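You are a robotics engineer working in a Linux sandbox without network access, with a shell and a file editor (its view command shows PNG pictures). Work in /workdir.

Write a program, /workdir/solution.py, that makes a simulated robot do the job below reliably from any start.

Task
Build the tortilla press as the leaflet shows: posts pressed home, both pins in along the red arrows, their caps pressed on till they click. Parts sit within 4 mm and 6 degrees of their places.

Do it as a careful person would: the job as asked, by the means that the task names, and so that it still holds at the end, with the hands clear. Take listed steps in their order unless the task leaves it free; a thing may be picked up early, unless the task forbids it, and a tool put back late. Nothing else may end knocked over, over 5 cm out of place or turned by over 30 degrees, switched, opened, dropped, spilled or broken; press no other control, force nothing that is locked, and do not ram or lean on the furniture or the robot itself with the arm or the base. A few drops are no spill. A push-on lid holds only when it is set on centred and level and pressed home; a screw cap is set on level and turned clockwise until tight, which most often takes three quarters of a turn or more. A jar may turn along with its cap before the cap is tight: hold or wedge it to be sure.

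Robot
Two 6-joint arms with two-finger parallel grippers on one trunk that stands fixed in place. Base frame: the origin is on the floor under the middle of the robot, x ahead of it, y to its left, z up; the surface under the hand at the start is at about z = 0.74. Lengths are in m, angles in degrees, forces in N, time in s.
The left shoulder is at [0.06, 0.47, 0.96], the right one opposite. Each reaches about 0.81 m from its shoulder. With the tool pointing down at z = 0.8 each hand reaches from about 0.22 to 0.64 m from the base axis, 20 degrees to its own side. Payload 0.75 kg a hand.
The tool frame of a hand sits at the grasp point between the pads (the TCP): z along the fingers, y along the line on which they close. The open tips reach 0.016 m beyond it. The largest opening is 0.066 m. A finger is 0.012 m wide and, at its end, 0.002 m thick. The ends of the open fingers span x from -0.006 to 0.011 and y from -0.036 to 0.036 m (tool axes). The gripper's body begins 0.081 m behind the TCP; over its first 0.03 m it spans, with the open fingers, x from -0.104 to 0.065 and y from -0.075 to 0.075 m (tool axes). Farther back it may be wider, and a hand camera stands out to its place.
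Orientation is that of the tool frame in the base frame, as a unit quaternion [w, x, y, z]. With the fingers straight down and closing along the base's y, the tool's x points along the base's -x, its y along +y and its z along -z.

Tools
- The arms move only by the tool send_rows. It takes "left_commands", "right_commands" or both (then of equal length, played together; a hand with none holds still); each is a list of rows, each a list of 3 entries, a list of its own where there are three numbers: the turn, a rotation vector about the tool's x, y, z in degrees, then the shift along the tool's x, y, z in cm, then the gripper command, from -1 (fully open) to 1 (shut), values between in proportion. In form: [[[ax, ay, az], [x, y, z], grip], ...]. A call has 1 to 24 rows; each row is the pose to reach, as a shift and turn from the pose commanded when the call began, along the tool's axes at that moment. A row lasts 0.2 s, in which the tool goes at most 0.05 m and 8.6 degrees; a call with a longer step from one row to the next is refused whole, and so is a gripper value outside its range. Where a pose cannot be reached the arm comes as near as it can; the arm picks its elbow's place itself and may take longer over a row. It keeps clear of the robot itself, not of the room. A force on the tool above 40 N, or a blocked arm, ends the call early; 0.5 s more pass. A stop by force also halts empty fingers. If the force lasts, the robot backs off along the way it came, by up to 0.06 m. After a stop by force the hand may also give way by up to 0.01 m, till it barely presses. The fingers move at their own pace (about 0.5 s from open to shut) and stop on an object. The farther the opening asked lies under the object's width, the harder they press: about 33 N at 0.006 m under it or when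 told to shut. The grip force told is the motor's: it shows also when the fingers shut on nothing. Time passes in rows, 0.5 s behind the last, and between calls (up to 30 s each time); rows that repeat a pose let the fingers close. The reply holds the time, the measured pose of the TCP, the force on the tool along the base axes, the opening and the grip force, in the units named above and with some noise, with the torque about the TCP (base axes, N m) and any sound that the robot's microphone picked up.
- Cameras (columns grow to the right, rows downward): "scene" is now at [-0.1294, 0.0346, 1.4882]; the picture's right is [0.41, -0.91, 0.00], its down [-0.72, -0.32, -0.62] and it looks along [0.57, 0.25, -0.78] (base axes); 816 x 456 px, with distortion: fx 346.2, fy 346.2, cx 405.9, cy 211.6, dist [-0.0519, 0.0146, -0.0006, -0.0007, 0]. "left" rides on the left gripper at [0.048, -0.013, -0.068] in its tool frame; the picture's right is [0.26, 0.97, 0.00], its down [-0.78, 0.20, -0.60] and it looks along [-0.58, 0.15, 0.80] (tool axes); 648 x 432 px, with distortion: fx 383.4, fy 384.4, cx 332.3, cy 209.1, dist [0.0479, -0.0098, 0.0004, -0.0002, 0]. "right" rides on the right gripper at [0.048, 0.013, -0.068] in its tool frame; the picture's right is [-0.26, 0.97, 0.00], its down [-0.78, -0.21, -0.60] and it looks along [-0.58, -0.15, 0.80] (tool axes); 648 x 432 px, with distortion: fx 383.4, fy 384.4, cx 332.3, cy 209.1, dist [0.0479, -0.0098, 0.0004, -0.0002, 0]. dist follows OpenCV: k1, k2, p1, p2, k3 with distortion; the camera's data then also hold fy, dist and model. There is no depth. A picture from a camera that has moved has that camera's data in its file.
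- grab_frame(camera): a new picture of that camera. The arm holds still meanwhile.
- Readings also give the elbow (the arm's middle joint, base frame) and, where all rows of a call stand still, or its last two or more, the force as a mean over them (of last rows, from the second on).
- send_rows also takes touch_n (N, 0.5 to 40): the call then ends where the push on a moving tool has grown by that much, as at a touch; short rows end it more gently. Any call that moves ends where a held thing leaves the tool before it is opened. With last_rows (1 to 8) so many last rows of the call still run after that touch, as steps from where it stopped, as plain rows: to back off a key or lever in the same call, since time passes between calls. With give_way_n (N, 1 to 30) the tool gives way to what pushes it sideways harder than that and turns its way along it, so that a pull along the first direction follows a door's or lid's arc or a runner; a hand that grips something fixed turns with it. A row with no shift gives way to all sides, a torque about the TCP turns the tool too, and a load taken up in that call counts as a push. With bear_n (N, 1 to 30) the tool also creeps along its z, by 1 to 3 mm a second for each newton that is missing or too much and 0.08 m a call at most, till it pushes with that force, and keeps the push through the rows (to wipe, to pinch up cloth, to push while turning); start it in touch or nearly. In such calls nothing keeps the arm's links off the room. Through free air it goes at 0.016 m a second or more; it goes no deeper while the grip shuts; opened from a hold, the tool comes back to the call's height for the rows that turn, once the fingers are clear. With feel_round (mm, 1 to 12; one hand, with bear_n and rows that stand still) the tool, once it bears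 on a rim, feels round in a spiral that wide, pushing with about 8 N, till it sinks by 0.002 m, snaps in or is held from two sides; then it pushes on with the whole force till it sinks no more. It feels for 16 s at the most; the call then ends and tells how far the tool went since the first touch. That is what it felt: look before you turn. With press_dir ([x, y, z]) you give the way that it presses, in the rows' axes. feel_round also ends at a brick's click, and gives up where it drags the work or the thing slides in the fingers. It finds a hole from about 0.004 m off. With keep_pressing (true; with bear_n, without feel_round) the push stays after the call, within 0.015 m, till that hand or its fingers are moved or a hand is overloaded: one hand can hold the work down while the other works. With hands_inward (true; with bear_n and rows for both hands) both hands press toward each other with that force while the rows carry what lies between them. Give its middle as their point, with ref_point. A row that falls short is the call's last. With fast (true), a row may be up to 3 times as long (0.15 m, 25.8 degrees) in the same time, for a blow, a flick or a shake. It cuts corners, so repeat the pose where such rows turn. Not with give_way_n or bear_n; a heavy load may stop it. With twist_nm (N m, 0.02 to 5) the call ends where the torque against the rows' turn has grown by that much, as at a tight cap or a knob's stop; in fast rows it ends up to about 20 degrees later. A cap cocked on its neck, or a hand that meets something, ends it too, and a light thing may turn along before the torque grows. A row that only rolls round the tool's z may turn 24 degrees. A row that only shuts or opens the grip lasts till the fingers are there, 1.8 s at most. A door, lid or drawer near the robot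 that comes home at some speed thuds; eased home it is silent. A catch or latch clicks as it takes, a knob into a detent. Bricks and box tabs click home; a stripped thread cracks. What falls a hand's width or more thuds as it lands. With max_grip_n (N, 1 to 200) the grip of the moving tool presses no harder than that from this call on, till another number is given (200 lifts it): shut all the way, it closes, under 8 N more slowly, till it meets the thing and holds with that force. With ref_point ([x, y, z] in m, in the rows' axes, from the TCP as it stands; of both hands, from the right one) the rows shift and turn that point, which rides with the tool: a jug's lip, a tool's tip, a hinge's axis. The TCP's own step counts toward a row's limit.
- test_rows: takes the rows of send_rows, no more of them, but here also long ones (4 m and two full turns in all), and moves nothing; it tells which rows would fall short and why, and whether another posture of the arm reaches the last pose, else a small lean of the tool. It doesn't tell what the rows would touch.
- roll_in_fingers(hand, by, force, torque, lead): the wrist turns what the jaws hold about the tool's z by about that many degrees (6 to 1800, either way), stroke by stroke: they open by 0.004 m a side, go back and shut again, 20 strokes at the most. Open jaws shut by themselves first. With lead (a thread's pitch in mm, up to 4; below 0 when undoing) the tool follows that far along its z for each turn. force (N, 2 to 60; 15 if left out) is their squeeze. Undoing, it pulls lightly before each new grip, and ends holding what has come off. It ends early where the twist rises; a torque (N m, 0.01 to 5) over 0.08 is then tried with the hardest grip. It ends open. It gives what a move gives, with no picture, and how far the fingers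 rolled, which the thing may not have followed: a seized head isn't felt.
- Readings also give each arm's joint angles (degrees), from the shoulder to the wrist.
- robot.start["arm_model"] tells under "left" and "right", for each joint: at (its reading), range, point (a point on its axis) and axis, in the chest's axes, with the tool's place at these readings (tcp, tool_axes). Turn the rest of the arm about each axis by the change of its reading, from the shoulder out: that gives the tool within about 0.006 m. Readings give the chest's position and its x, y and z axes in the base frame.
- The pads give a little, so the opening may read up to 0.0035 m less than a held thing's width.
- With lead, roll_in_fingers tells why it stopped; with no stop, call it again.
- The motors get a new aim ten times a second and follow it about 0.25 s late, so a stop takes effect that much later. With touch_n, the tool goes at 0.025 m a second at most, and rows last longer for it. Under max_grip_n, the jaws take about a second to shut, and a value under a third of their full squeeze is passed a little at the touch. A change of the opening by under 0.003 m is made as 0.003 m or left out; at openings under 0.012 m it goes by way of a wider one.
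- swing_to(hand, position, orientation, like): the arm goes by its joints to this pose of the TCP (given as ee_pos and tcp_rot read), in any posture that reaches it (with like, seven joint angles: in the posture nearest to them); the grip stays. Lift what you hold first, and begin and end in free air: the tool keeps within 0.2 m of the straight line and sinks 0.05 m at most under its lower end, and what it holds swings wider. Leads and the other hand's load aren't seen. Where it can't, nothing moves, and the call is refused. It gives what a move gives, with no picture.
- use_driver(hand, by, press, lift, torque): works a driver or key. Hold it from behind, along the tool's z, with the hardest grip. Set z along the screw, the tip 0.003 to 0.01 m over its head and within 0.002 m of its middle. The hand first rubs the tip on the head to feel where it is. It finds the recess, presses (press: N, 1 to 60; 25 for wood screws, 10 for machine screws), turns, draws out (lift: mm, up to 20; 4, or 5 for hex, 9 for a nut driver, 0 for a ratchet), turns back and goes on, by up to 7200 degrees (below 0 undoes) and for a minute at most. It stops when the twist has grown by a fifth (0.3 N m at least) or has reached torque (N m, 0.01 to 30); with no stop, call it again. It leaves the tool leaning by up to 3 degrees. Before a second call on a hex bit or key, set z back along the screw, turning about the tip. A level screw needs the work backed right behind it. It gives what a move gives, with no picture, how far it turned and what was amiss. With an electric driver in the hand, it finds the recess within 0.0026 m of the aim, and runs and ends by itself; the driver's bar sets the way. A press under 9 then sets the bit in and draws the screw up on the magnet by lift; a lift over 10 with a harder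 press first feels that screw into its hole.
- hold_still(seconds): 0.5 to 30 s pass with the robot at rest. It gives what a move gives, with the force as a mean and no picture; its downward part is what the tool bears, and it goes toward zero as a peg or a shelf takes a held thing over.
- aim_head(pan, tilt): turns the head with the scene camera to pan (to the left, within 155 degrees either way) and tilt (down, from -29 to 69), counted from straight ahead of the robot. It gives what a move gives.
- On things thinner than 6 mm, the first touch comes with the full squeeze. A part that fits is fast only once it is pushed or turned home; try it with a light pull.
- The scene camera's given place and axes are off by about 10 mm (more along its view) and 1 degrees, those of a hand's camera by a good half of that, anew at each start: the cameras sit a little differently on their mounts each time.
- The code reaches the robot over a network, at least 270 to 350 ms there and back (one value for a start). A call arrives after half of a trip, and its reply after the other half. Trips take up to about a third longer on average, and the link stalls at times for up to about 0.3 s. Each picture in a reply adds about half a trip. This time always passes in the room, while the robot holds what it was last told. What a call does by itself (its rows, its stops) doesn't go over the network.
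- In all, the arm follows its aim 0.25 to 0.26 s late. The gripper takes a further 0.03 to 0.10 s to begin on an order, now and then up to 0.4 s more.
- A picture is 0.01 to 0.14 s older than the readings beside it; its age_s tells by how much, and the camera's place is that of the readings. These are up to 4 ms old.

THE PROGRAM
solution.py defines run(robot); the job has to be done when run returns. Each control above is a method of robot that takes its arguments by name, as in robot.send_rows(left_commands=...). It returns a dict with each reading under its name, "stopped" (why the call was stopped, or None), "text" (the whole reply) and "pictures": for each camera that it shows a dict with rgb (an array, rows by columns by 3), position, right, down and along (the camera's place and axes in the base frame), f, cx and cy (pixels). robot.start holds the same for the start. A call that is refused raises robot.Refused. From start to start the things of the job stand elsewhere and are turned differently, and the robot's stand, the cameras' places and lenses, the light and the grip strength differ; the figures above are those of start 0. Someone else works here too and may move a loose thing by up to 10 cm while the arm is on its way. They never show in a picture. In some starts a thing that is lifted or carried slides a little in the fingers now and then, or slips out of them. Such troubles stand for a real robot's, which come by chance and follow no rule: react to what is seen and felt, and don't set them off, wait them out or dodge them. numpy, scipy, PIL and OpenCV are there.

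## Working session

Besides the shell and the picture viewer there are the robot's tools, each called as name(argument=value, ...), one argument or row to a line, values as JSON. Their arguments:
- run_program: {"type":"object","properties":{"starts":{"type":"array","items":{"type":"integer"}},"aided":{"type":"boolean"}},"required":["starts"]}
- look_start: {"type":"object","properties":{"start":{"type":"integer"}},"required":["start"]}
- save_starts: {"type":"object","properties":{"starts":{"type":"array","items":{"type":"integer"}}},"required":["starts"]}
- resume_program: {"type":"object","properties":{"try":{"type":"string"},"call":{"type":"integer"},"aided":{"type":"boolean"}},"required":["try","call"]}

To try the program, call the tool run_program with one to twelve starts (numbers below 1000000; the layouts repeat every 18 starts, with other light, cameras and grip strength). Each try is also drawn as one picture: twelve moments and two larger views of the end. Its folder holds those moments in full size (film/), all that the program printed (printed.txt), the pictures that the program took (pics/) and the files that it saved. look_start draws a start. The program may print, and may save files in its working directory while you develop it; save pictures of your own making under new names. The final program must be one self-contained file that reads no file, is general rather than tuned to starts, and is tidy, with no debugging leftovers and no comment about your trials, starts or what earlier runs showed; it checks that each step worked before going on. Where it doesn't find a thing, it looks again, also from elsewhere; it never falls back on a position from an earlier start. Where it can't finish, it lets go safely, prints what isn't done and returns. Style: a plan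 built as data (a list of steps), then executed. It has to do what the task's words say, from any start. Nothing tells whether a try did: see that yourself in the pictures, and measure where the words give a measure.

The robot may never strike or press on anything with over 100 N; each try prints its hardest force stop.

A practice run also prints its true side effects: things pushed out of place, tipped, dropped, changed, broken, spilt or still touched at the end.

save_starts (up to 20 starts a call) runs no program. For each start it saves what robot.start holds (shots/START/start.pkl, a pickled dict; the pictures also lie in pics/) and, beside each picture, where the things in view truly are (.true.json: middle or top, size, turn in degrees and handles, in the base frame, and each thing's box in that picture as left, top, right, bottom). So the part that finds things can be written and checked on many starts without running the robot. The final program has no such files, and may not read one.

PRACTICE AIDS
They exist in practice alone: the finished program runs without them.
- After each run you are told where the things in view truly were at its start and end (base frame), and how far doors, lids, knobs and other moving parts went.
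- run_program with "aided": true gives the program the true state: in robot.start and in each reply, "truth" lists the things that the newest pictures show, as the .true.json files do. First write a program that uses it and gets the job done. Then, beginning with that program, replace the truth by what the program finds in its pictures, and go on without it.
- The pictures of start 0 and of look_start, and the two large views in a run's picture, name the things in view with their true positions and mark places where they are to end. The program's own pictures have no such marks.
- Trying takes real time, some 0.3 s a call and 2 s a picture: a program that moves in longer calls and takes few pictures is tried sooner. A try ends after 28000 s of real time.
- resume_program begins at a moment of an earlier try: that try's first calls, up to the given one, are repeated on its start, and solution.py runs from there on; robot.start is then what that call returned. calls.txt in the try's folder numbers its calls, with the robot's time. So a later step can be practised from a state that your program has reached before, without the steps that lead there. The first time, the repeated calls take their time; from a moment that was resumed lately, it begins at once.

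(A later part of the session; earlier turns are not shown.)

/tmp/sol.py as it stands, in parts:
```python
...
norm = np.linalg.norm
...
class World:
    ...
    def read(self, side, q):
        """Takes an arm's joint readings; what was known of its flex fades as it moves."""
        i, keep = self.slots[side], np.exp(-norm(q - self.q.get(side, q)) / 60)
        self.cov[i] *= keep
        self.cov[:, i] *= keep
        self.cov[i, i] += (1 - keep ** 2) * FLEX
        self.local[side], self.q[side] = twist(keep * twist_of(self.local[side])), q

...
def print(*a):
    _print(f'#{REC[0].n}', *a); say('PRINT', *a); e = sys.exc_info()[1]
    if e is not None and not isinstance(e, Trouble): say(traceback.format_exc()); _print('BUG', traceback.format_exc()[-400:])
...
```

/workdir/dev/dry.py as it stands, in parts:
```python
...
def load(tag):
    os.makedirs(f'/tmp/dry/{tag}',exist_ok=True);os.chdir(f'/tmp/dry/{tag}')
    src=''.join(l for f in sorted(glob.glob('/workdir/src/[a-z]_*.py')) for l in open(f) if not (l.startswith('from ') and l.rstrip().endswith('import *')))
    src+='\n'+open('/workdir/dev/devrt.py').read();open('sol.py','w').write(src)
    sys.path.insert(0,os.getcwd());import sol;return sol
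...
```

```bash
cd /workdir && cat src/g_rig.py
```

```text
from f_world import *

# ---------------------------------------------------------------- driving the robot

SAG = np.array([0, 3.0, 1.0, 6.5, 3.5, 0])
STICK, STICK_UNDER_LOAD = np.array([[0.15, 0, 0, 0.14, 0.18, 0.28], [0, 2.3, 1.2, 0, 0, 0]])
STIFFNESS = np.radians([140, 210, 260, 75, 110, 13])
RELUCTANCE = np.array([0.05, 0.12, 0.15, 0.04, 0.04, 0.01])
SWEEP = np.radians([0.55, 0.55, 0.4, 0.15, 0.2, 0.1])
RAISE = np.array([0, -14, 0, 0, 0, 0])
PARKED = np.array([0.0, -40, 122, 0, 98, 0])


class Trouble(Exception):
    """A step did not go as planned."""


class NoWay(Trouble):
    """The arm can't make a move; nothing has moved."""


def lag(side, q, way, force=np.zeros(3)):
    """By how many degrees each joint comes to rest beyond its aim, moving that way with a force on the tool."""
    J, R = jacobian(side, q), tool_at(side, q)[:3, :3]
    lever = -R[2] @ (J[:3] + np.cross(J[3:].T, (-0.015, 0, -0.1)).T)
    return SAG * lever - way * (STICK + STICK_UNDER_LOAD * abs(lever)) + force @ R @ J[:3] / STIFFNESS


def pinned(side, q, T, degrees):
    """Rounded joint readings, made to agree with the tool's pose as it is told."""
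    J = jacobian(side, q)
    miss = twist_of(inv(tool_at(side, q)) @ T)
    doubt = np.radians(0.04) ** 2
    return q + np.degrees(doubt * J.T @ np.linalg.solve(doubt * J @ J.T + spread(0.05, degrees), miss))


class Arm:
    def __init__(self):
        self.aim, self.aim_known, self.mount, self.force = None, False, None, np.zeros(3)
        self.grip, self.opening, self.width, self.weight = -1.0, WIDEST, 0.0, 0.0
        self.drift = np.zeros((3, 6))


class Rig:
    """The robot's controls, in terms of where things truly are."""

    def __init__(self, robot):
        self.robot, self.world, self.rng = robot, World(), np.random.default_rng(0)
        self.arms = {side: Arm() for side in SIDES}
        self.fixtures, self.heard = [(np.eye(4), TRUNK)], ''
        self.note(robot.start)
        for side in SIDES:
            self.lose_aim(side)

    def note(self, reply):
        for side, arm in self.arms.items():
            if side + '_ee_pos' in reply:
                q = np.delete(reply[side + '_joint angles'], 2)
                T = pose(Rotation.from_quat(np.roll(reply[side + '_tcp_rot'], -1)).as_matrix(), reply[side + '_ee_pos'])
                self.world.read(side, pinned(side, q, T, 0.06))
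                arm.opening, arm.force = reply[side + '_opening'], np.array(reply[side + '_ft_force'])
        self.heard += str(reply.get('heard') or '')
        return reply

    def call(self, control, **arguments):
        try:
            return self.note(getattr(self.robot, control)(**arguments))
        except self.robot.Refused as refusal:
            raise NoWay(f'the robot refused a move: {refusal}')

    def check_hands(self):
        for side, arm in self.arms.items():
            name = self.world.held(side)
            if name and arm.opening < arm.width - 0.005:
                kind, arm.weight = self.world.kind[name], 0.0
                self.world.forget(name)
                raise Trouble(f'the {kind} slipped out of the {side} hand')

    def lose_aim(self, side):
        """Guesses the motors' aim from the readings, once a move has been cut short."""
        arm = self.arms[side]
        arm.aim, arm.aim_known = self.aim_for(side, self.world.q[side], np.zeros(6), arm.force + arm.weight * Z), False

    def aim_for(self, side, q, way, force=np.zeros(3)):
        arm = self.arms[side]
        return q - lag(side, q, way, force - arm.weight * Z) - arm.drift[way.astype(int), range(6)]

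    def reading_for(self, side, T, near):
        """The joint readings at which the tool truly is at T."""
        world = self.world
        q = joints_near(side, T @ inv(world.local[side]), near + world.offsets[side]) - world.offsets[side]
        if not np.isfinite(q).all():
            raise Trouble('a pose is out of reach')
        return q

    # -- plain moves

    def play(self, aims, **options):
        """Sends the arms through lists of joint aims, all of one length, as rows."""
        aims = {side: np.vstack([self.arms[side].aim, path]) for side, path in aims.items()}
        poses = [tool_at(side, path) for side, path in aims.items()]
        steps = np.max([np.maximum(d / 0.04, a / 7) for d, a in (gap(T[:-1], T[1:]) for T in poses)], 0)
        times = np.concatenate([i + np.arange(1, n + 1) / n for i, n in enumerate(np.floor(steps).astype(int) + 1)])
        for first in range(0, len(times), 24):
            rows, ends = {}, {}
            for side, path in aims.items():
                arm = self.arms[side]
                q = np.array([np.interp(times[first:first + 24], range(len(path)), joint) for joint in path.T]).T
                rows[side + '_commands'] = [[np.degrees(v[3:]).tolist(), (100 * v[:3]).tolist(), arm.grip]
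                                            for v in twist_of(inv(tool_at(side, arm.aim)) @ tool_at(side, q))]
                ends[side] = q[-1]
            reply = self.call('send_rows', **rows, **options)
            reply['stopped'] = reply['stopped'] or ('a row was out of reach' if 'out of reach' in reply['text'] else None)
            for side in aims:
                self.arms[side].aim = ends[side]
                if reply['stopped'] or abs(ends[side] - self.world.q[side]).max() > 30:
                    self.lose_aim(side)
            if reply['stopped']:
                break
        self.check_hands()
        return reply

    def swing(self, side, q):
        aim = self.aim_for(side, q, np.zeros(6))
        T = tool_at(side, aim)
        reply = self.call('swing_to', hand=side, position=T[:3, 3].tolist(), like=np.insert(aim, 2, 0).tolist(),
                          orientation=np.roll(Rotation.from_matrix(T[:3, :3]).as_quat(), 1).tolist())
        self.arms[side].aim, self.arms[side].aim_known = aim, True
        if reply['stopped']:
            self.lose_aim(side)
        self.check_hands()
        if reply['stopped']:
            raise Trouble(f'the arm was stopped: {reply["stopped"]}')

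    def travel(self, side, q):
        """Goes to a posture as swing does, but in rows."""
        start, aim = self.arms[side].aim, self.aim_for(side, q, np.zeros(6))
        tools = tool_at(side, np.linspace(start, aim, 21))
        distance, degrees = gap(tools[:-1], tools[1:])
        count = int(max(20 * distance.max() / 0.038, 20 * degrees.max() / 6.8, abs(aim - start).max() / 9)) + 1
        reply = self.play({side: np.vstack([np.linspace(start, aim, count + 1)[1:], aim])})
        if reply['stopped'] or abs(self.world.q[side] - q).max() > 15:
            raise Trouble(f'the arm did not get to its posture: {reply["stopped"]}')

    def set_grip(self, side, opening, squeeze=200):
        arm = self.arms[side]
        arm.grip = float(np.clip(1 - 2 * opening / WIDEST, -1, 1))
        return self.play({side: [arm.aim] * 3}, max_grip_n=squeeze)

    def follow(self, side, path, free=True, force=np.zeros(3), **options):
        """Moves through joint readings, leading each joint by its friction, and eases off at the end."""
        arm, start = self.arms[side], self.world.q[side]
        steps = np.diff(np.vstack([start, path]), axis=0)
        ways = np.sign(steps) * (abs(steps).sum(0) > 0.06)
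        aims = [self.aim_for(side, q, way, force) for q, way in zip(path, ways)]
        reply = self.play({side: aims + aims[-1:] * 2 + [self.aim_for(side, path[-1], np.zeros(6), force)]}, **options)
        if free and reply['stopped']:
            raise Trouble(f'the arm was stopped: {reply["stopped"]}')
        if free:
            way, miss = ways[-1].astype(int), np.clip(self.world.q[side] - path[-1], -0.7, 0.7)
            arm.drift += 0.1 * miss * abs(way)
            arm.drift[way, range(6)] += 0.15 * miss * abs(way)
        return reply

    def line(self, side, T, speed=0.06, via=(), **options):
        """Moves the tool straight to T, or by way of other poses."""
        stops, q, path = [self.world.at(side), *via, T], self.world.q[side], []
        for A, B in zip(stops, stops[1:]):
            distance, degrees = gap(A, B)
            for P in between(A, B, int(max(distance / (0.2 * speed), degrees / 5)) + 1):
                q = self.reading_for(side, P, q)
                path.append(q)
        return self.follow(side, np.array(path), **options)

    def settle(self, side, T, point=np.zeros(3), loose=np.zeros(3), within=0.0006, tries=5, **options):
        """Nudges the joints until a point that rides with the tool is where it would be with the tool at T.

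        An error along the loose direction counts for little."""
        at_point = adjoint(pose(None, -point))
        weights = np.diag([1, 1, 1, 0.04, 0.04, 0.04])
        along = loose @ T[:3, :3]
        weights[:3, :3] -= 0.75 * np.outer(along, along)
        for attempt in range(tries + 1):
            miss = weights @ at_point @ twist_of(inv(self.world.at(side)) @ T)
            if norm(miss) < within or attempt == tries:
                return norm(miss)
            J = weights @ at_point @ jacobian(side, self.world.joints(side))
            step = np.degrees(np.linalg.solve(J.T @ J + np.diag(RELUCTANCE ** 2), J.T @ miss))
            self.follow(side, (self.world.q[side] + step * (abs(step) > 0.06))[None], **options)

    def push(self, loads):
        """Leans on things: each hand aims at a pose and, beyond it, as far as it takes to meet a force."""
        aims = {}
        for side, (T, force) in loads.items():
            aim = self.aim_for(side, self.reading_for(side, T, self.world.q[side]), np.zeros(6), force)
            aims[side] = np.vstack([np.linspace(self.arms[side].aim, aim, 5)[1:], [aim] * 2])
        return self.play(aims)

    def relax(self, *sides):
        """Takes the load off hands where they stand."""
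        self.push({side: (self.world.at(side), self.arms[side].weight * Z) for side in sides})

    # -- keeping clear

    def bodies(self, ignore=()):
        """All that is known to stand in the room, as pairs of a pose and a shape."""
        world = self.world
        bodies = [(world.at(name), world.shape(name)) for name in world.kind
                  if name not in ignore and world.parent[name] not in set(ignore) & set(SIDES)]
        for side, arm in self.arms.items():
            if side not in ignore:
                bodies += arm_bodies(side, world.joints(side), arm.opening)
        return bodies + self.fixtures

    def moving(self, side, q):
        """The arm and what it holds, at true joint angles."""
        bodies = arm_bodies(side, q, self.arms[side].opening)
        held = self.world.held(side)
        return bodies + ([(bodies[0][0] @ self.world.local[held], self.world.shape(held))] if held else [])

    def route(self, side, goal):
        """Waypoints, in true joint angles, from where the arm is to the goal."""
        start, obstacles, held = self.world.joints(side), self.bodies([side]), self.world.held(side)
        ends = clearance(self.moving(side, np.array([start, goal])), obstacles)
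        if ends[1] < 0.004:
            raise NoWay('there is no room for the arm where it should go')
        heavy = held and self.world.kind[held] == 'plate'

        def clear(a, b):
            q = np.linspace(a, b, int(norm((b - a) * SWEEP) / 0.012) + 3)
            tool = tool_at(side, q)
            need = np.min([end - 0.002 + 0.15 * norm((q - e) * SWEEP, axis=1) for end, e in zip(ends, (start, goal))], 0)
            if tool[:, 2, 3].min() < min(tool[0, 2, 3], tool[-1, 2, 3]) - 0.03:
                return False
            if heavy and angle((tool @ self.world.local[held])[:, :3, 2], Z).max() > 35:
                return False
            return all((clearance(self.moving(side, q[part]), obstacles) > np.minimum(need[part], 0.025)).all()
                       for part in (slice(1, None, 5), slice(None)))

        if clear(start, goal):
            return [goal]
        for attempt in range(400):
            share = self.rng.uniform(0.2, 0.8)
            noise = self.rng.standard_normal((2, 6)) * (1, 1, 1, 2, 2, 2) * min(1 + attempt / 6, 30)
            ways = [start + share * (goal - start)] if attempt % 2 == 0 else [start, goal]
            lift = RAISE * self.rng.uniform(0.3, min(0.6 + attempt / 15, 2))
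            ways = [np.clip(q + n + lift, LOWEST + 5, HIGHEST - 5) for q, n in zip(ways, noise)]
            stops = [start] + ways + [goal]
            if min(abs(q[4]) for q in ways) < 25:
                continue
            if (clearance(self.moving(side, np.array(ways)), obstacles) > 0.025).all() and all(map(clear, stops, stops[1:])):
                return stops[1:]
        raise NoWay('there is no clear way for the arm')

    def go(self, side, goal):
        """Takes the arm to a posture by a clear way. What it holds is carried in rows."""
        for q in self.route(side, goal):
            q, carrying = q - self.world.offsets[side], self.world.held(side)
            if carrying:
                self.travel(side, q)
            if not carrying or not self.arms[side].aim_known:
                try:
                    self.swing(side, q)
                except NoWay:
                    self.travel(side, q)

    def park(self, *sides):
        """Takes empty hands out of the way."""
        for side in sides or SIDES:
            if not self.world.held(side) and abs(self.world.joints(side) - PARKED).max() > 8:
                self.go(side, PARKED)
```

```bash
cd /workdir && cat > dev/calls.py <<'E'
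import pickle,numpy as np,sys,glob
np.set_printoptions(suppress=True,precision=1,linewidth=220)
d=glob.glob('runs/'+sys.argv[1]+'*')[0]; side=sys.argv[4]
L=pickle.load(open(d+'/log.pkl','rb'))
for i in range(int(sys.argv[2]),int(sys.argv[3])+1):
    n,k,r=L[i]
    if isinstance(r,str): print(i,n,r); continue
    if side+'_ee_pos' not in r: print(i,n,k); continue
    print(i,n[:5],len(k.get(side+'_commands',[])),np.array(r[side+'_ee_pos'])*1e3,'F',r[side+'_ft_force'],r[side+'_opening'],np.delete(r.get(side+'_joint angles'),2),(r.get('stopped') or '')[:50],r.get('heard') or '')
E
python3 dev/calls.py 011_start44 111 139 right; W=200 dev/lg 011_start44 110 130 'picks' | head -30
```

```text
111 swing 0 [ 714.4 -293.6  827.3] F [-8.7, -0.3, 2.5] 0.0301 [   9.5   52.    66.2 -126.3  -24.4  -66.1]  
112 grab_frame {'camera': 'right'}
113 send_ 3 [ 715.5 -294.1  826.6] F [-6.2, -0.3, 2.4] 0.0 [   9.4   52.2   65.9 -126.9  -24.4  -65.8]  
114 send_ 8 [ 712.8 -296.6  777.6] F [-5.1, -1.8, 0.3] 0.0 [   9.2   57.5   65.2 -119.7  -22.6  -74. ]  
115 send_ 5 [ 713.8 -296.4  774.1] F [0.8, 0.3, 7.5] 0.0 [   9.1   58.1   64.7 -118.8  -22.7  -74.9]  
116 send_ 20 [ 649.1 -416.5  772.4] F [0.2, 1.1, 8.7] 0.0 [  -3.8   46.8   89.8  -92.6  -27.6 -112.4]  
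117 send_ 9 [ 649.5 -416.2  822.9] F [2.5, -0.7, -0.5] 0.0 [  -3.8   40.2   90.6 -103.1  -28.6 -100.7]  
118 send_ 3 [ 649.2 -416.3  822.7] F [0.2, 0.3, -0.6] 0.0659 [  -3.8   40.2   90.6 -103.5  -28.6 -100.4]  
119 grab_frame {'camera': 'right'}
120 send_ 3 [ 649.6 -415.9  823.7] F [-1.0, 1.2, -0.9] 0.0301 [  -3.8   40.2   90.6 -103.2  -28.7 -100.5]  
121 swing 0 [ 655.5 -402.   831.4] F [1.3, -1.3, 1.3] 0.0301 [ -1.2  40.3  98.6 -54.6 -29.8  37.9]  
122 grab_frame {'camera': 'right'}
123 send_ 3 [ 655.7 -402.3  831.2] F [0.8, 0.4, 2.0] 0.0 [ -1.2  40.3  98.7 -54.1 -29.8  37.7]  
124 send_ 7 [ 651.3 -400.8  784.1] F [1.1, -0.8, -1.7] 0.0 [ -1.1  46.5  97.6 -49.7 -32.1  32.4]  
125 send_ 4 [ 650.2 -400.9  778.2] F [1.0, 0.1, 5.0] 0.0 [ -1.1  47.2  97.5 -49.2 -32.3  32. ]  
126 send_ 20 [ 544.8 -490.6  764.3] F [3.7, -0.2, -1.2] 0.0 [-16.   40.6 119.3 -53.4 -45.2  20.7]  
127 send_ 8 [ 544.3 -489.1  813.7] F [0.2, 0.8, -1.1] 0.0 [-16.   31.7 121.4 -59.8 -41.7  29.3]  
128 send_ 3 [ 545.2 -489.7  814.6] F [2.5, -0.6, -1.2] 0.0659 [-16.   31.7 121.4 -59.3 -41.8  28.9]  
129 grab_frame {'camera': 'right'}
130 send_ 3 [ 544.9 -489.5  814.6] F [-0.1, 0.2, 0.1] 0.0299 [-16.   31.6 121.5 -59.4 -41.8  29. ]  
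131 swing 0 [ 654.9 -404.1  830. ] F [-6.1, 0.3, 2.7] 0.0299 [ -1.6  40.5  98.6 -55.2 -30.2  38.4]  
132 grab_frame {'camera': 'right'}
133 send_ 3 [ 655.4 -404.   828.9] F [-6.0, -0.2, 1.8] 0.0 [ -1.6  40.6  98.4 -55.9 -29.8  39.1]  
134 send_ 7 [ 654.4 -403.9  784. ] F [0.8, 0.4, 0.0] 0.0 [ -1.4  46.8  96.8 -49.9 -31.6  32.6]  
135 send_ 4 [ 652.8 -402.9  778.2] F [0.8, 0.4, 7.1] 0.0 [ -1.4  47.5  96.8 -49.8 -32.3  32.5]  
136 send_ 20 [ 524.4 -450.5  761.5] F [1.8, -0.1, -2.2] 0.0 [-10.1  39.3 125.3 -43.6 -46.9  14.3]  
137 send_ 8 [ 526.8 -450.   811.9] F [1.7, -0.3, -2.4] 0.0 [-10.   29.7 127.3 -49.1 -41.7  22.3]  
138 send_ 3 [ 526.6 -449.8  811.9] F [1.8, -0.6, -1.7] 0.0658 [-10.   29.7 127.3 -49.1 -41.7  22.3]  
139 grab_frame {'camera': 'right'}
#110 < route right 1 [10. 53. 66. -128. -24. -67.] 
#111 > confirm right short post 2
#112 right short post 2: True seen 129 sh 0.98 su 2 [-0.4 -0.1 1.7 -0.1 -0.1 0.1] err [-2.6 -3.2 -0.1]
#114 < settle 0.70 
#119 right short post 2: True seen 202 sh 0.99 su 4 [0.5 15.3 12.8 -5.2 -0.2 0.2] err [-3. -4.2 -0.1]
#119 > pick_for (short post 2) {left right}
#119 > draw_in short post 2
#120 < route right 1 [-1. 41. 99. -57. -29. 38.] 
#121 > confirm right short post 2
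#122 right short post 2: unseen
#124 < settle 0.75 
#129 right short post 2: False seen 123 sh 0.04 su 0 [-0.1 2. 1.8 -0.1 0. -0.] err [-82.7 -68. -0.1]
#129 find right short post 2 True True sh 0.94 [655.8 -381.4 748.5 70.2 -69.5 70.1] err [-1. -2.4 -1.6]
#129 > pick_for (short post 2) {left right}
#129 > draw_in short post 2
#130 < route right 1 [-1. 41. 99. -57. -29. 38.] 
```

```bash
cd /workdir && cat > /tmp/draws.py <<'E'
import pickle,numpy as np,sys,glob,re
from scipy.spatial.transform import Rotation as R
np.set_printoptions(suppress=True,precision=2,linewidth=220)
for d in sorted(glob.glob('runs/011*')):
    L=pickle.load(open(d+'/log.pkl','rb')); lines=open(d+'/log.txt').read().split('\n'); k=0
    for j,l in enumerate(lines):
        if '> draw_in' in l:
            n=int(re.match(r'#(\d+)',l)[1]); k+=1
            if k>9: continue
            # the long slide
            for i in range(n+1,min(n+14,len(L))):
                nm,kk,r=L[i]
                if nm=='send_rows' and i>2 and L[i-1][0]=='send_rows' and isinstance(r,dict):
                    side='right' if 'right_commands' in kk else 'left'
                    p0=np.array(L[i-1][2][side+'_ee_pos']); p1=np.array(r[side+'_ee_pos'])
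                    if r[side+'_opening']<0.002 and np.linalg.norm((p1-p0)[:2])>0.03:
                        M=R.from_quat(np.roll(r[side+'_tcp_rot'],-1)).as_matrix()
                        res=next((x for x in lines[j:] if re.match(r'#(\d+)',x) and int(re.match(r'#(\d+)',x)[1])>i and 'post' in x),'')
                        print(d[-7:],i,'xz %.2f'%M[2,0],'p0',p0*1e3,'d',(p1-p0)*1e3,'Fz',L[i-1][2][side+'_ft_force'][2],r[side+'_ft_force'][2],re.sub(' +',' ',res)[6:130]); break
E
python3 /tmp/draws.py; grep -n "PAD\b" src/[a-c]*.py | head; sed -n 1,125p src/c_arms.py
```

```text
start36 43 xz -0.85 p0 [ 648.4 -150.2  774.4] d [ -72.2 -120.7  -17.9] Fz 6.3 -1.3 ght short post 1: False seen 127 sh 0.18 su 10 [-0.1 4.1 37.1 2.9 -0. 0.2] err [-51.1 -91.8 0.2]
start36 54 xz -0.85 p0 [ 638.1 -159.7  774.5] d [ -71.4 -118.8  -13.7] Fz 5.8 -1.1 ght short post 1: False seen 117 sh 0.17 su 13 [ 3.4 3. 39.6 -4.4 0.8 0. ] err [-60.9 -94.8 -0.2]
start36 66 xz -0.85 p0 [ 625.  -174.8  764.2] d [ -65.7 -117.7    0.2] Fz -2.4 -1.1 ght short post 1: False seen 112 sh 0.02 su 0 [ 0.2 -0.7 3.2 0.2 -0. -0. ] err [ -68.9 -108.2 1.7]
start36 77 xz -0.85 p0 [ 646.3 -154.6  774.6] d [ -70.5 -120.2  -19. ] Fz 8.1 -2.0 ght short post 1: False seen 156 sh 0.04 su 0 [ 0.2 -0.5 7.8 2. -0. -0. ] err [-53.8 -88.9 -2.9]
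start36 89 xz -0.85 p0 [ 632.2 -172.8  774.6] d [ -70.8 -119.   -13.2] Fz 5.5 -1.3 ght short post 1: False seen 127 sh 0.03 su 0 [ 0.1 -2.9 5.1 0.2 0. 0. ] err [ -66.2 -106. 1.4]
start36 100 xz -0.85 p0 [ 624.2 -177.9  766.1] d [ -65.  -118.1   -2.6] Fz -0.9 -1.1 ight short post 1: False seen 122 sh 0.04 su 0 [ 0.1 -3.1 5.8 0.3 -0. -0. ] err [ -69.7 -109.8 2.1]
start36 111 xz -0.85 p0 [ 624.7 -178.5  762.8] d [ -63.7 -118.6   -0.2] Fz -1.6 -2.5 ight short post 1: False seen 111 sh 0.02 su 0 [-0.1 -1.9 1.8 0.9 -0.1 -0. ] err [ -68.8 -109.5 1.8]
start36 122 xz -0.85 p0 [ 624.2 -180.2  759.1] d [ -65.  -116.     5.3] Fz -1.7 -0.8 ight short post 1: False seen 122 sh 0.04 su 0 [ 0.2 -0.5 3.3 0.1 0. -0. ] err [ -69.5 -110.7 1.9]
start36 133 xz -0.85 p0 [ 632.9 -164.1  774.5] d [ -69.  -119.6  -13. ] Fz 6.3 -2.5 ight short post 1: False seen 165 sh 0.02 su 0 [-0.1 0.2 0.9 -0.3 -0. -0. ] err [-64.6 -97.8 0.3]
start44 44 xz -0.36 p0 [ 501.8 -198.2  779.8] d [ 32.8 -28.   -0.1] Fz 11.0 7.4 ght short post 1: True seen 147 sh 0.97 su 1 [-0.5 6.9 9.2 -0.4 0. -0.2] err [-1.4 -3.4 -0.2]
start44 116 xz 0.75 p0 [ 713.8 -296.4  774.1] d [ -64.7 -120.1   -1.7] Fz 7.5 8.7 ight short post 2: True seen 202 sh 0.99 su 4 [ 0.5 15.3 12.8 -5.2 -0.2 0.2] err [-3. -4.2 -0.1]
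start44 126 xz -0.86 p0 [ 650.2 -400.9  778.2] d [-105.4  -89.7  -13.9] Fz 5.0 -1.2 ight short post 2: False seen 123 sh 0.04 su 0 [-0.1 2. 1.8 -0.1 0. -0. ] err [-82.7 -68. -0.1]
start44 136 xz -0.85 p0 [ 652.8 -402.9  778.2] d [-128.4  -47.6  -16.7] Fz 7.1 -2.2 ight short post 2: False seen 122 sh 0.00 su 0 [ 0. 0. 0. 0. -0. -0.] err [-98.7 -38. -1.6]
start44 146 xz -0.85 p0 [ 654.  -404.3  777.9] d [-131.1  -48.7  -15.9] Fz 9.5 -1.7 ight short post 2: False seen 148 sh 0.00 su 0 [ 0. -0. -0. -0. 0. -0.] err [-99.8 -39.1 -0.9]
start44 157 xz -0.85 p0 [ 652.3 -403.5  778.2] d [-107.5  -89.6  -15.2] Fz 5.4 -2.0 ight short post 2: False seen 116 sh 0.06 su 0 [-0. 2.6 2.9 0.2 0. -0. ] err [-82. -67.4 -0.9]
start44 168 xz -0.85 p0 [ 652.2 -407.7  778.1] d [-130.   -47.9  -16.9] Fz 8.4 -2.0 ight short post 2: False seen 164 sh 0.00 su 0 [ 0. 0. 0. -0. 0. 0.] err [-100.1 -38.6 -1. ]
start44 178 xz -0.85 p0 [ 653.6 -409.3  778.1] d [-131.4  -46.6  -16.9] Fz 6.7 -1.6 ight short post 2: False seen 161 sh 0.05 su 0 [ 0. -2.2 0. 0.5 0. 0. ] err [-100.5 -38.9 -0.9]
start44 190 xz -0.85 p0 [ 653.5 -408.3  778.1] d [-131.   -46.6  -16. ] Fz 6.9 -1.4 ight short post 2: False seen 138 sh 0.00 su 0 [ 0. 0. 0. 0. -0. 0.] err [-100.8 -39. -1. ]
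start46 270 xz -0.30 p0 [588.  209.8 797.2] d [-130.4    1.8    0.1] Fz 9.4 8.5 eft short post 1: unseen
start47 245 xz -0.85 p0 [ 680.6 -136.1  777. ] d [ -25.9 -141.3  -18.1] Fz 7.5 -0.4 ight tall post 1: False seen 58 sh 0.14 su 9 [-0.2 36.9 4. 2.5 0. -0. ] err [-16.5 -69.5 -6.3]
from b_shapes import *

# ---------------------------------------------------------------- the arms

SIDES = {'left': -1, 'right': 1}
OTHER = {'left': 'right', 'right': 'left'}
UPPER, SKEW, FORE, REACH = np.hypot(0.3, 0.06), np.degrees(np.arctan2(0.3, 0.06)), 0.3, 0.1998
LOWEST, HIGHEST = np.array([[-170, -98, 21, -168, -99, -168], [170, 64, 168, 168, 120, 168]])
WIDEST = 0.066
FINGER = [(-0.0004, 0.0098, 0.0, 0.001, 0.0158), (-0.018, 0.0195, 0.0047, 0.0233, -0.034),
          (-0.018, 0.0275, 0.0047, 0.036, -0.039), (-0.026, 0.033, 0.006, 0.040, -0.05), (-0.03, 0.033, 0.007, 0.041, -0.081)]
HOUSING = [(-0.035, 0.04, 0.075, -0.081, -0.111), (-0.104, -0.03, 0.035, -0.081, -0.14),
           (0.03, 0.066, 0.035, -0.056, -0.1), (-0.04, 0.04, 0.045, -0.111, -0.2)]


def shoulder(side):
    return np.array([0.06, -SIDES[side] * 0.47, 0.96])


def links(side, q):
    """Frames at the six joints and at the tool."""
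    q, s = np.moveaxis(np.asarray(q, float), -1, 0), SIDES[side]
    frames = [pose(None, shoulder(side)) @ Rz(s * q[0])]
    for step in (Ry(q[1] - SKEW), shift(UPPER) @ Ry(q[2] - 90 + SKEW), shift(FORE) @ Rx(s * q[3]), Ry(q[4]),
                 Rx(s * q[5]), shift(REACH) @ Ry(90)):
        frames.append(frames[-1] @ step)
    return frames


def tool_at(side, q):
    return links(side, q)[-1]


def jacobian(side, q):
    """The tool's twist, in its own axes, for a radian of each joint."""
    frames, s = links(side, q), SIDES[side]
    axes = np.array([F[:3, :3] @ a for F, a in zip(frames, (s * Z, Y, Y, s * X, Y, s * X))])
    return adjoint(inv(frames[-1])) @ np.c_[np.cross([F[:3, 3] for F in frames[:6]], axes), axes].T


def joints_for(side, T, flip):
    """Joint angles for tool poses, with the wrist bent one way (1) or the other (-1); NaN out of reach."""
    s = SIDES[side]
    wrist = T[..., :3, 3] - REACH * T[..., :3, 2] - shoulder(side)
    d = norm(wrist, axis=-1)
    azimuth = np.degrees(np.arctan2(wrist[..., 1], wrist[..., 0]))
    rise = np.degrees(np.arcsin(wrist[..., 2] / d))
    with np.errstate(invalid='ignore'):
        a, b = [np.degrees(np.arccos((u * u + d * d - v * v) / (2 * u * d))) for u, v in ((UPPER, FORE), (FORE, UPPER))]
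    M = Ry(rise - b) @ Rz(-azimuth) @ T @ Ry(-90)
    return np.stack([s * azimuth, SKEW - rise - a, 90 - SKEW + a + b,
                     s * np.degrees(np.arctan2(flip * M[..., 1, 0], -flip * M[..., 2, 0])),
                     flip * np.degrees(np.arccos(np.clip(M[..., 0, 0], -1, 1))),
                     s * np.degrees(np.arctan2(flip * M[..., 0, 1], flip * M[..., 0, 2]))], -1)


def joints_near(side, T, q):
    both = np.stack([joints_for(side, T, flip) for flip in (1, -1)])
    both = q + wrap(both - q)
    return np.where((abs(both[0] - q).sum(-1) <= abs(both[1] - q).sum(-1))[..., None], both[0], both[1])


def finger_rings(opening, s):
    return [ring(x0, x1, s * (opening / 2 + y0), s * (opening / 2 + y1), z) for x0, x1, y0, y1, z in FINGER]


def finger_shape(opening):
    """The outline of the fingertips, as the hand's own camera sees it."""
    shape = Shape()
    for s in (-1, 1):
        shape.loft(finger_rings(opening, s)[:2], BLACK, 0.001)
    shape.done().rows[:, 12] = ROUND
    shape.rows = shape.rows[shape.rows[:, 2] > -0.02]
    return shape


@lru_cache(None)
def hand_shape(millimetres):
    shape = Shape()
    for s in (-1, 1):
        rings = finger_rings(millimetres / 1000, s)
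        shape.loft(rings[:2], BLACK, 0.005).loft(rings[1:4], BLACK, 0.02).loft(rings[3:], BLACK, 0.02)
    for x0, x1, y, z0, z1 in HOUSING:
        shape.loft([ring(x0, x1, -y, y, z) for z in (z0, z1)], BLACK, 0.02)
    points = np.vstack([shape.done().points, shape.rows[:, :3]])
    tips = points[:, 2] > -0.03
    shape.skin = np.vstack([thin(points[tips], 0.005), thin(points[~tips], 0.02)])
    return shape


def hand(opening):
    return hand_shape(int(round(opening * 1000)))


def bar(x0, x1, y, z0, z1):
    return Shape().loft([ring(x0, x1, -y, y, z) for z in (z0, z1)], BLACK, 0.03).done()


LIMBS = {1: bar(0.08, UPPER + 0.03, 0.045, -0.04, 0.06), 2: bar(-0.03, FORE + 0.025, 0.042, -0.035, 0.035)}
TRUNK = bar(-0.3, 0.188, 0.62, 0.6, 0.826)


def arm_bodies(side, q, opening):
    """The hand and the limbs of an arm, as pairs of a pose and a shape."""
    frames = links(side, q)
    return [(frames[-1], hand(opening))] + [(frames[i], shape) for i, shape in LIMBS.items()]


AMPLE = 0.05


def clearance(bodies, obstacles, floor=True):
    """The least room, up to AMPLE, between moving bodies (many poses each) and fixed ones."""
    least = np.full(len(bodies[0][0]), AMPLE)
    for T, shape in bodies:
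        if floor:
            least = np.minimum(least, (shape.skin @ T[:, 2, :3].T + T[:, 2, 3]).min(0) - TABLE)
        for place, other in obstacles:
            rel = inv(place) @ T
            near = np.flatnonzero((outside(move(rel, shape.middle), other.solids) < shape.radius + AMPLE) & (least > -0.004))
            if len(near):
                rel = rel[near].astype(np.float32)
                least[near] = np.minimum(least[near], np.minimum(
                    outside(move(rel, shape.skin), other.solids).min(1), outside(move(inv(rel), other.skin), shape.solids).min(1)))
    return least
```

```bash
cd /workdir && ls runs/011_start49/film | head -30; ls runs/011_start49/pics | tail -5; tail -5 runs/011_start49/calls.txt | cut -c1-200; python3 - <<'E'
import pickle
L=pickle.load(open('runs/011_start49/log.pkl','rb'))
t=[r for n,k,r in L if isinstance(r,dict) and r.get('truth')][-1]['truth']
for x in t[:5]: print(x)
E
```

```text
00_0s.png
01_49s.png
02_76s.png
03_128s.png
04_201s.png
05_299s.png
06_397s.png
07_533s.png
08_630s.png
09_744s.png
10_862s.png
11_992s.png
600_scene.png
603_left.json
603_left.png
607_right.json
607_right.png
553 981.9 s swing_to
554 983.5 s send_rows
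555 986.9 s swing_to
556 987.3 s grab_frame
557 991.5 s swing_to
{'name': 'tortilla press base', 'centre': [0.374, -0.016, 0.757], 'size': [0.17, 0.276, 0.034], 'yaw': -88.0, 'tilt': 0, 'foot_top_z': [0.74, 0.774]}
{'name': 'press plate', 'centre': [0.395, -0.014, 0.795], 'size': [0.17, 0.212, 0.042], 'yaw': -88.0, 'tilt': 0, 'foot_top_z': [0.774, 0.816]}
{'name': 'lever', 'centre': [0.39, -0.013, 0.827], 'size': [0.036, 0.285, 0.022], 'yaw': -88.0, 'tilt': 0, 'foot_top_z': [0.816, 0.838]}
{'name': 'steel pin', 'centre': [0.262, -0.019, 0.826], 'size': [0.022, 0.022, 0.108], 'yaw': 1.0, 'tilt': 90, 'foot_top_z': [0.811, 0.842]}
{'name': 'steel pin', 'centre': [0.486, -0.013, 0.804], 'size': [0.022, 0.022, 0.108], 'yaw': -179.0, 'tilt': 90, 'foot_top_z': [0.789, 0.82]}
```

```bash
cd /workdir && for x in "37 283 294" "45 492 502"; do set -- $x; echo "== $x"; W=190 dev/lg 011_start$1 $2 $3 | tail -14; python3 dev/calls.py 011_start$1 $(($3-6)) $3 right; done
```

```text
== 37 283 294
#284 < transfers 5.451 cpu 2.5
#284 > pick right pin 2 G[51. 0. 11. 0. 180. 0.] [296. -231. 756. 0. 0. -96.] [39. 6. 131. 0. 43. 136.]
#284 > close_on right pin 2 G[51. 0. 11. 0. 180. 0.] [39. 6. 131. 0. 43. 136.]
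#287 right rest: True seen 132 sh 1.00 su 2 [-1.3 -0.7 -0.5 -0.1 0.3 -0.] err [-4.1 -3.6 -0.1]
#287 right pin 2: True seen 124 sh 0.94 su 3 [-0.4 -0.9 0.1 0.1 -0. -0.1] err [-3.5 -4.4 -0.3]
#289 right rest: True seen 153 sh 0.99 su 0 [-0.2 -0.1 0.4 -0. -0. -0.] err [-4.1 -3.5 0.]
#289 right pin 2: True seen 167 sh 0.98 su 3 [-0.8 -0.4 -0.3 0. 0.4 -0.] err [-3.6 -4.1 -0.3]
#291 < settle 0.81 
#292 < hold right p [289.9 -280.7 767.7] F [-1.2, 1.0, -0.1] op 0.009 off [-0.1 -0. 0.2 -0. -0. 0.] 
#293 STOPPED stopped in row 6 (right hand): the held thing left the tool; the commanded pose is now the measured one
#293 PRINT plate pin: the pin slipped out of the right hand
#293 > recover
#293 > begin pin[-39. 112. 65.]
#293 > take_stock
288 send_ 8 [ 291.8 -272.7  790.1] F [-0.6, -0.4, 0.1] 0.0259 [ 40.1  13.8 131.8   1.   32.9 133.3]  
289 grab_frame {'camera': 'right'}
290 send_ 6 [ 293.6 -272.3  768. ] F [0.8, 0.7, 0.5] 0.0259 [ 39.9  18.  131.8   1.1  28.6 133. ]  
291 send_ 4 [ 292.8 -272.   767.6] F [-0.6, -0.1, 0.5] 0.0259 [ 40.   18.1 131.8   1.1  28.7 133.1]  
292 send_ 3 [ 292.6 -272.3  767.7] F [-1.2, 1.0, -0.1] 0.009 [ 40.   18.1 131.8   1.2  28.8 133. ]  
293 send_ 7 [ 291.7 -273.6  811.8] F [-1.3, -0.4, -0.2] 0.0 [ 39.9  10.3 130.7   0.9  38.2 133.2] stopped in row 6 (right hand): the held thing left 
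294 swing 0 [ 215.6 -466.1 1068.8] F [-0.2, 1.0, -4.3] 0.0 [  0.5 -39.1 121.8   0.8  97.   -2.7]  
== 45 492 502
#493 > pick_for (pin 1) {left right}
#493 > pick right pin 1 G[-8. 0. 12. 0. 150. 0.] [306. -202. 756. 0. 0. -90.] [58. 34. 91. -15. 81. 154.]
#493 > close_on right pin 1 G[-8. 0. 12. 0. 150. 0.] [58. 34. 91. -15. 81. 154.]
#496 right rest: True seen 133 sh 1.00 su 1 [-0.3 -0.6 -0.4 -0. 0.3 0.1] err [12.2 -0.4 -0.2]
#496 right pin 1: True seen 125 sh 0.90 su 4 [-0. -0.9 0.3 0. 0.4 -0.1] err [11.9 -0.3 -0.6]
#498 right rest: True seen 253 sh 0.99 su 3 [0.4 -0.1 -0.8 0.4 -0.2 -0.1] err [12.2 -0.4 -0.2]
#498 right pin 1: True seen 147 sh 0.94 su 3 [-0.8 -0.5 0.2 -0. 0.2 -0.1] err [11.7 -0.1 -0.5]
#499 < settle 0.43 
#500 < hold right p [305.3 -194.4 767.9] F [0.9, 1.2, -0.1] op 0.0207 off [-0.2 0. -0.4 0. 0.1 0.] 
#501 STOPPED stopped in row 7 (right hand): the held thing left the tool; the commanded pose is now the measured one
#501 PRINT lever pin: the pin slipped out of the right hand
#501 > recover
#501 > begin pin[-39. -112. 87.]
#501 > take_stock
496 grab_frame {'camera': 'right'}
497 send_ 7 [ 297.2 -195.6  791.7] F [-1.5, -3.2, -0.1] 0.0375 [ 57.2  38.1  93.7 -15.   78.4 154.8]  
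498 grab_frame {'camera': 'right'}
499 send_ 6 [ 298.5 -204.9  772. ] F [2.0, 3.1, -0.7] 0.0375 [ 56.5  39.6  95.9 -15.9  74.7 155.5]  
500 send_ 3 [ 298.5 -205.   771.9] F [0.9, 1.2, -0.1] 0.0207 [ 56.5  39.6  95.9 -15.9  74.7 155.4]  
501 send_ 7 [ 297.8 -205.5  815.5] F [-0.4, 0.7, 0.5] 0.0 [ 56.6  34.   96.  -15.5  80.1 153.5] stopped in row 7 (right hand): the held thing left 
502 swing 0 [ 200.8 -468.5 1070.6] F [3.8, 1.2, 2.2] 0.0 [ -0.3 -39.3 121.6   0.6 101.3  -0.9]  
```

```bash
cd /workdir && W=150 dev/lg 011_start37 596 617 'zzz|route|scene .*(True|unseen)' | grep -E "pin|cap|PRINT|take_view|base" | head -40; echo; W=170 dev/lg 011_start47 366 392 | head -50; python3 dev/calls.py 011_start47 376 389 left
```

```text
#601 < take_view True 
#602 left base: True seen 107 sh 0.86 su 1 [1.4 0.1 0.6 -0.2 -0. 0.] err [-0.3 -3.5 0.1]
#602 left pin 2: True seen 31 sh 0.81 su 1 [-1.7 0.5 0.1 0. 0. -0.1] err [-0.1 -3.5 1.2]
#602 left cap 2: unseen
#602 left pin 1: True seen 29 sh 0.90 su 6 [-5.5 0.1 -0.5 0. -0.1 0.] err [-0.5 -1.9 1.]
#602 left cap 1: unseen
#605 < take_view True 
#606 right base: True seen 192 sh 0.71 su 2 [1.2 -1.1 -0.5 -0.3 0. -0.1] err [-0.4 -3.5 0.1]
#606 right pin 2: unseen
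#606 right cap 2: True seen 37 sh 0.97 su 0 [-0.2 -0.1 -0.2 -0. 0. -0.1] err [-0.3 -4.8 1.]
#606 right pin 1: unseen
#606 right cap 1: True seen 54 sh 0.98 su 3 [2. 0.6 0.4 -0. -0.2 0.3] err [-1.8 -3.4 0.9]
#607 PRINT look the press over: the lever pin is not seen in its place
#610 < take_view True 
#611 left base: True seen 139 sh 0.90 su 4 [-0.5 0.2 0.7 -0.5 0.1 0.2] err [-0.3 -3.3 0.1]
#611 left pin 2: True seen 39 sh 0.89 su 0 [0. 0.2 0.2 0. 0.1 0.] err [-0.2 -3.5 1.3]
#611 left cap 2: unseen
#611 left pin 1: True seen 14 sh 0.81 su 0 [0.4 -0.2 0.1 -0. 0. 0.] err [-0.6 -2. 1.]
#611 left cap 1: unseen
#614 < take_view True 
#615 right base: True seen 93 sh 0.78 su 0 [-0.3 -0.1 0.1 0.1 -0. 0.1] err [-0.4 -3.3 0.1]
#615 right pin 2: unseen
#615 right cap 2: True seen 39 sh 0.99 su 1 [0.4 -0.2 -0.3 -0. 0.1 -0.1] err [-0.2 -4.7 0.8]
#615 right pin 1: unseen
#615 right cap 1: True seen 35 sh 1.00 su 1 [0.1 0.3 -0.2 0. 0. 0.] err [-1.6 -3.4 0.7]
#616 PRINT look the press over: the lever pin is not seen in its place

#368 < inspect out -0.5 aside 0.1 deg 0.3 [-0.1 0.1 -0.5 -0.2 -0.2 0.1] 
#368 ======== 6 plate t=660.0 cpu=65
#368 > begin plate[0. 0. 34.]
#368 > take_stock
#371 > centre_base 9
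#371 > offer (plate) plate[0. 0. 34.] (left right)
#371 > bring (plate) plate[0. 0. 34.] (left right)
#371 < placings left plate 0.2 n 9 
#371 < placings right plate 2.9 n 1 
#371 > pick_for (plate) {left right}
#371 > pick left plate G[-0. 9. 40. -122. 122. 11.] [555. 229. 740. -0. -0. -90.] [27. 41. 70. -5. 60. 30.]
#371 > close_on left plate G[-0. 9. 40. -122. 122. 11.] [27. 41. 70. -5. 60. 30.]
#377 < settle 1.06 
#378 < hold left p [563.9 230. 779.5] F [-3.2, 1.8, 0.5] op 0.0358 off [0.4 -0. -0.1 -0. -0.1 0.] 
#380 < placings left plate 0.3 n 1 
#381 STOPPED stopped in row 4 (left hand): the arm was blocked; the commanded pose is now the measured one
#381 TEXT stops so far: 1
#381 PRINT plate: the arm did not get to its posture: stopped in row 4 (left hand): the arm was blocked; the commanded pose is now the measured one
#381 > recover
#381 > begin plate[0. 0. 34.]
#381 > take_stock
#382 > centre_base 9
#382 > offer (plate) plate[0. 0. 34.] (left right)
#382 > bring (plate) plate[0. 0. 34.] (left right)
#382 < placings left plate 0.2 n 9 
#382 < placings right plate 2.9 n 1 
#382 < placings left plate 0.3 n 1 
#383 STOPPED stopped in row 4 (left hand): the arm was blocked; the commanded pose is now the measured one
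#383 TEXT stops so far: 2
#383 PRINT plate: the arm did not get to its posture: stopped in row 4 (left hand): the arm was blocked; the commanded pose is now the measured one
#383 > recover
#383 > begin plate[0. 0. 34.]
#383 > take_stock
#384 > centre_base 9
#384 > offer (plate) plate[0. 0. 34.] (left right)
#384 > bring (plate) plate[0. 0. 34.] (left right)
#384 < placings left plate 0.2 n 9 
#384 < placings right plate 2.9 n 1 
#384 < placings left plate 0.3 n 1 
#385 TEXT stops so far: 2
#386 STOPPED stopped (left hand): the arm was blocked; the commanded pose is now the measured one
#386 TEXT stops so far: 3
#386 PRINT plate: the arm was stopped: stopped (left hand): the arm was blocked; the commanded pose is now the measured one
#386 > recover
#386 > begin plate[0. 0. 34.]
#386 > take_stock
#387 > centre_base 9
#387 > offer (plate) plate[0. 0. 34.] (left right)
#387 > bring (plate) plate[0. 0. 34.] (left right)
#387 < placings left plate 0.2 n 9 
376 grab_frame {'camera': 'left'}
377 send_ 6 [559.8 235.4 780.1] F [-2.1, 1.1, 0.5] 0.0521 [25.8 47.4 70.6 -2.1 54.5 31.5]  
378 send_ 3 [560.1 234.9 780.3] F [-3.2, 1.8, 0.5] 0.0358 [25.8 47.4 70.6 -2.  54.4 31.6]  
379 send_ 7 [559.6 234.5 822.1] F [-3.4, 2.6, -6.9] 0.0358 [25.7 43.7 69.  -1.5 60.1 30.5]  
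380 grab_frame {'camera': 'left'}
381 send_ 4 [566.4 238.9 830.8] F [2.8, -0.4, -3.3] 0.0358 [24.2 43.  68.7  1.2 59.8 31.5] stopped in row 4 (left hand): the arm was blocked; 
382 grab_frame {'camera': 'scene'}
383 send_ 4 [555.2 228.7 829.9] F [-2.2, 1.7, -3.4] 0.0358 [24.6 42.7 69.4  4.3 60.6 31.2] stopped in row 4 (left hand): the arm was blocked; 
384 grab_frame {'camera': 'scene'}
385 send_ 3 [552.5 232.4 830.1] F [19.4, -9.0, -13.7] 0.0358 [24.8 41.8 70.9  3.1 60.  29.5]  
386 swing 0 [550.9 228.6 830.7] F [1.2, -1.2, -3.1] 0.0358 [25.2 41.7 71.   3.1 59.9 29.6] stopped (left hand): the arm was blocked; the comm 
387 grab_frame {'camera': 'scene'}
388 send_ 4 [536.6 227.5 881.7] F [5.2, -1.6, -8.4] 0.0358 [25.1 36.1 71.   5.5 66.4 29.4]  
389 swing 0 [536.7 227.  887.9] F [1.6, -1.6, -8.8] 0.0358 [25.1 35.5 70.8  5.7 66.8 29.4]  
```

```bash
cd /workdir && ls runs/011_start47/v03[78]* runs/011_start47/film; cat dev/mont.py; python3 dev/mont.py /tmp/a.png 2 0.9 runs/011_start47/v0380.jpg runs/011_start47/v0382.jpg runs/011_start47/v0384.jpg runs/011_start47/v0387.jpg; python3 - <<'E'
import pickle
L=pickle.load(open('/workdir/runs/011_start47/log.pkl','rb'))
print(L[381][2]['text'])
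for r in L[381][1]['left_commands'][:8]: print([[round(x,1) for x in v] for v in r[:2]])
print(len(L[381][1]['left_commands']))
for x in L[384][2]['truth']: print(x['name'],x['centre'],x['size'],x['yaw'])
E
```

```text
runs/011_start47/v0371.jpg
runs/011_start47/v0374.jpg
runs/011_start47/v0376.jpg
runs/011_start47/v0380.jpg
runs/011_start47/v0382.jpg
runs/011_start47/v0384.jpg
runs/011_start47/v0387.jpg

runs/011_start47/film:
00_0s.png
01_76s.png
02_109s.png
03_215s.png
04_319s.png
05_493s.png
06_608s.png
07_732s.png
08_878s.png
09_1096s.png
10_1215s.png
11_1343s.png
import cv2,sys,numpy as np,os
def mont(fs,out,cols=2,scale=1,rot=True):
    ims=[]
    for f in fs:
        im=cv2.imread(f) if isinstance(f,str) else f
        if rot and isinstance(f,str) and "scene" not in f and not f.endswith("jpg"): im=cv2.rotate(im,cv2.ROTATE_180)
        im=cv2.resize(im,None,fx=scale,fy=scale,interpolation=cv2.INTER_AREA if scale<1 else cv2.INTER_CUBIC)
        if isinstance(f,str): cv2.putText(im,os.path.basename(f)[:-4],(3,14),0,.5,(0,255,255),1)
        ims.append(im)
    H=max(i.shape[0] for i in ims);W=max(i.shape[1] for i in ims)
    ims=[np.pad(i,((0,H-i.shape[0]),(0,W-i.shape[1]),(0,0))) for i in ims]
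    while len(ims)%cols: ims.append(ims[0]*0)
    cv2.imwrite(out,np.vstack([np.hstack(ims[i:i+cols]) for i in range(0,len(ims),cols)]))
if __name__=='__main__':
    mont(sys.argv[4:],sys.argv[1],int(sys.argv[2]),float(sys.argv[3]))
time: 685.5
left_ee_pos: [0.5664, 0.2389, 0.8308]
left_tcp_rot: [0.062, -0.068, 0.995, -0.043]
left_ft_force: [2.8, -0.4, -3.3]
left_ft_torque: [0.01, 0.14, 0.02]
left_opening: 0.0358
left_finger_force: 33.0
left_joint angles: [24.2, 43.0, 0.0, 68.7, 1.2, 59.8, 31.5]
left_elbow: [0.2861, 0.368, 1.139]
right_ee_pos: [0.2095, -0.4688, 1.0707]
right_tcp_rot: [-0.005, 0.022, 1.0, 0.003]
right_ft_force: [0.0, -0.2, -0.2]
right_ft_torque: [0.03, 0.0, -0.04]
right_opening: 0.0658
right_finger_force: 0.1
right_joint angles: [0.0, -39.7, 0.0, 121.8, 0.3, 98.5, 2.6]
right_elbow: [-0.086, -0.47, 1.229]
left joints allow a turn about the tool's z of: [200.0, -140.0]
chest position: [0.0, -0.0, 0.96]
chest axes: [[1.0, 0.0, -0.0001], [0.0, 1.0, 0.0], [0.0001, 0.0, 1.0]]
head pan, tilt: [0.0, 53.1]
stops so far: 1
stopped in row 4 (left hand): the arm was blocked; the commanded pose is now the measured one
[[2.2, -2.2, -1.4], [-1.2, -0.2, -2.6]]
[[4.4, -4.4, -2.8], [-2.2, -0.4, -5.2]]
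[[6.6, -6.5, -4.1], [-3.2, -0.5, -8.0]]
[[6.6, -6.5, -4.1], [-3.2, -0.5, -8.0]]
4
tortilla press base [0.419, 0.05, 0.757] [0.17, 0.276, 0.034] -92.0
press plate [0.565, 0.224, 0.809] [0.17, 0.212, 0.042] -86.0
lever [0.579, 0.423, 0.751] [0.036, 0.285, 0.022] 120.0
steel pin [0.469, -0.21, 0.757] [0.022, 0.022, 0.108] -8.0
steel pin [0.421, -0.203, 0.757] [0.022, 0.022, 0.108] -8.0
short post [0.53, 0.017, 0.788] [0.02, 0.036, 0.068] -92.0
short post [0.532, 0.075, 0.788] [0.02, 0.036, 0.068] 88.0
tall post [0.306, 0.025, 0.799] [0.02, 0.032, 0.09] -92.0
tall post [0.308, 0.083, 0.799] [0.02, 0.032, 0.09] -92.0
red cap [0.455, -0.303, 0.756] [0.022, 0.022, 0.02] -8.0
red cap [0.408, -0.296, 0.756] [0.022, 0.022, 0.02] -8.0
leaflet [0.877, -0.064, 0.873] [0.42, 0.193, 0.265] -89.0
```

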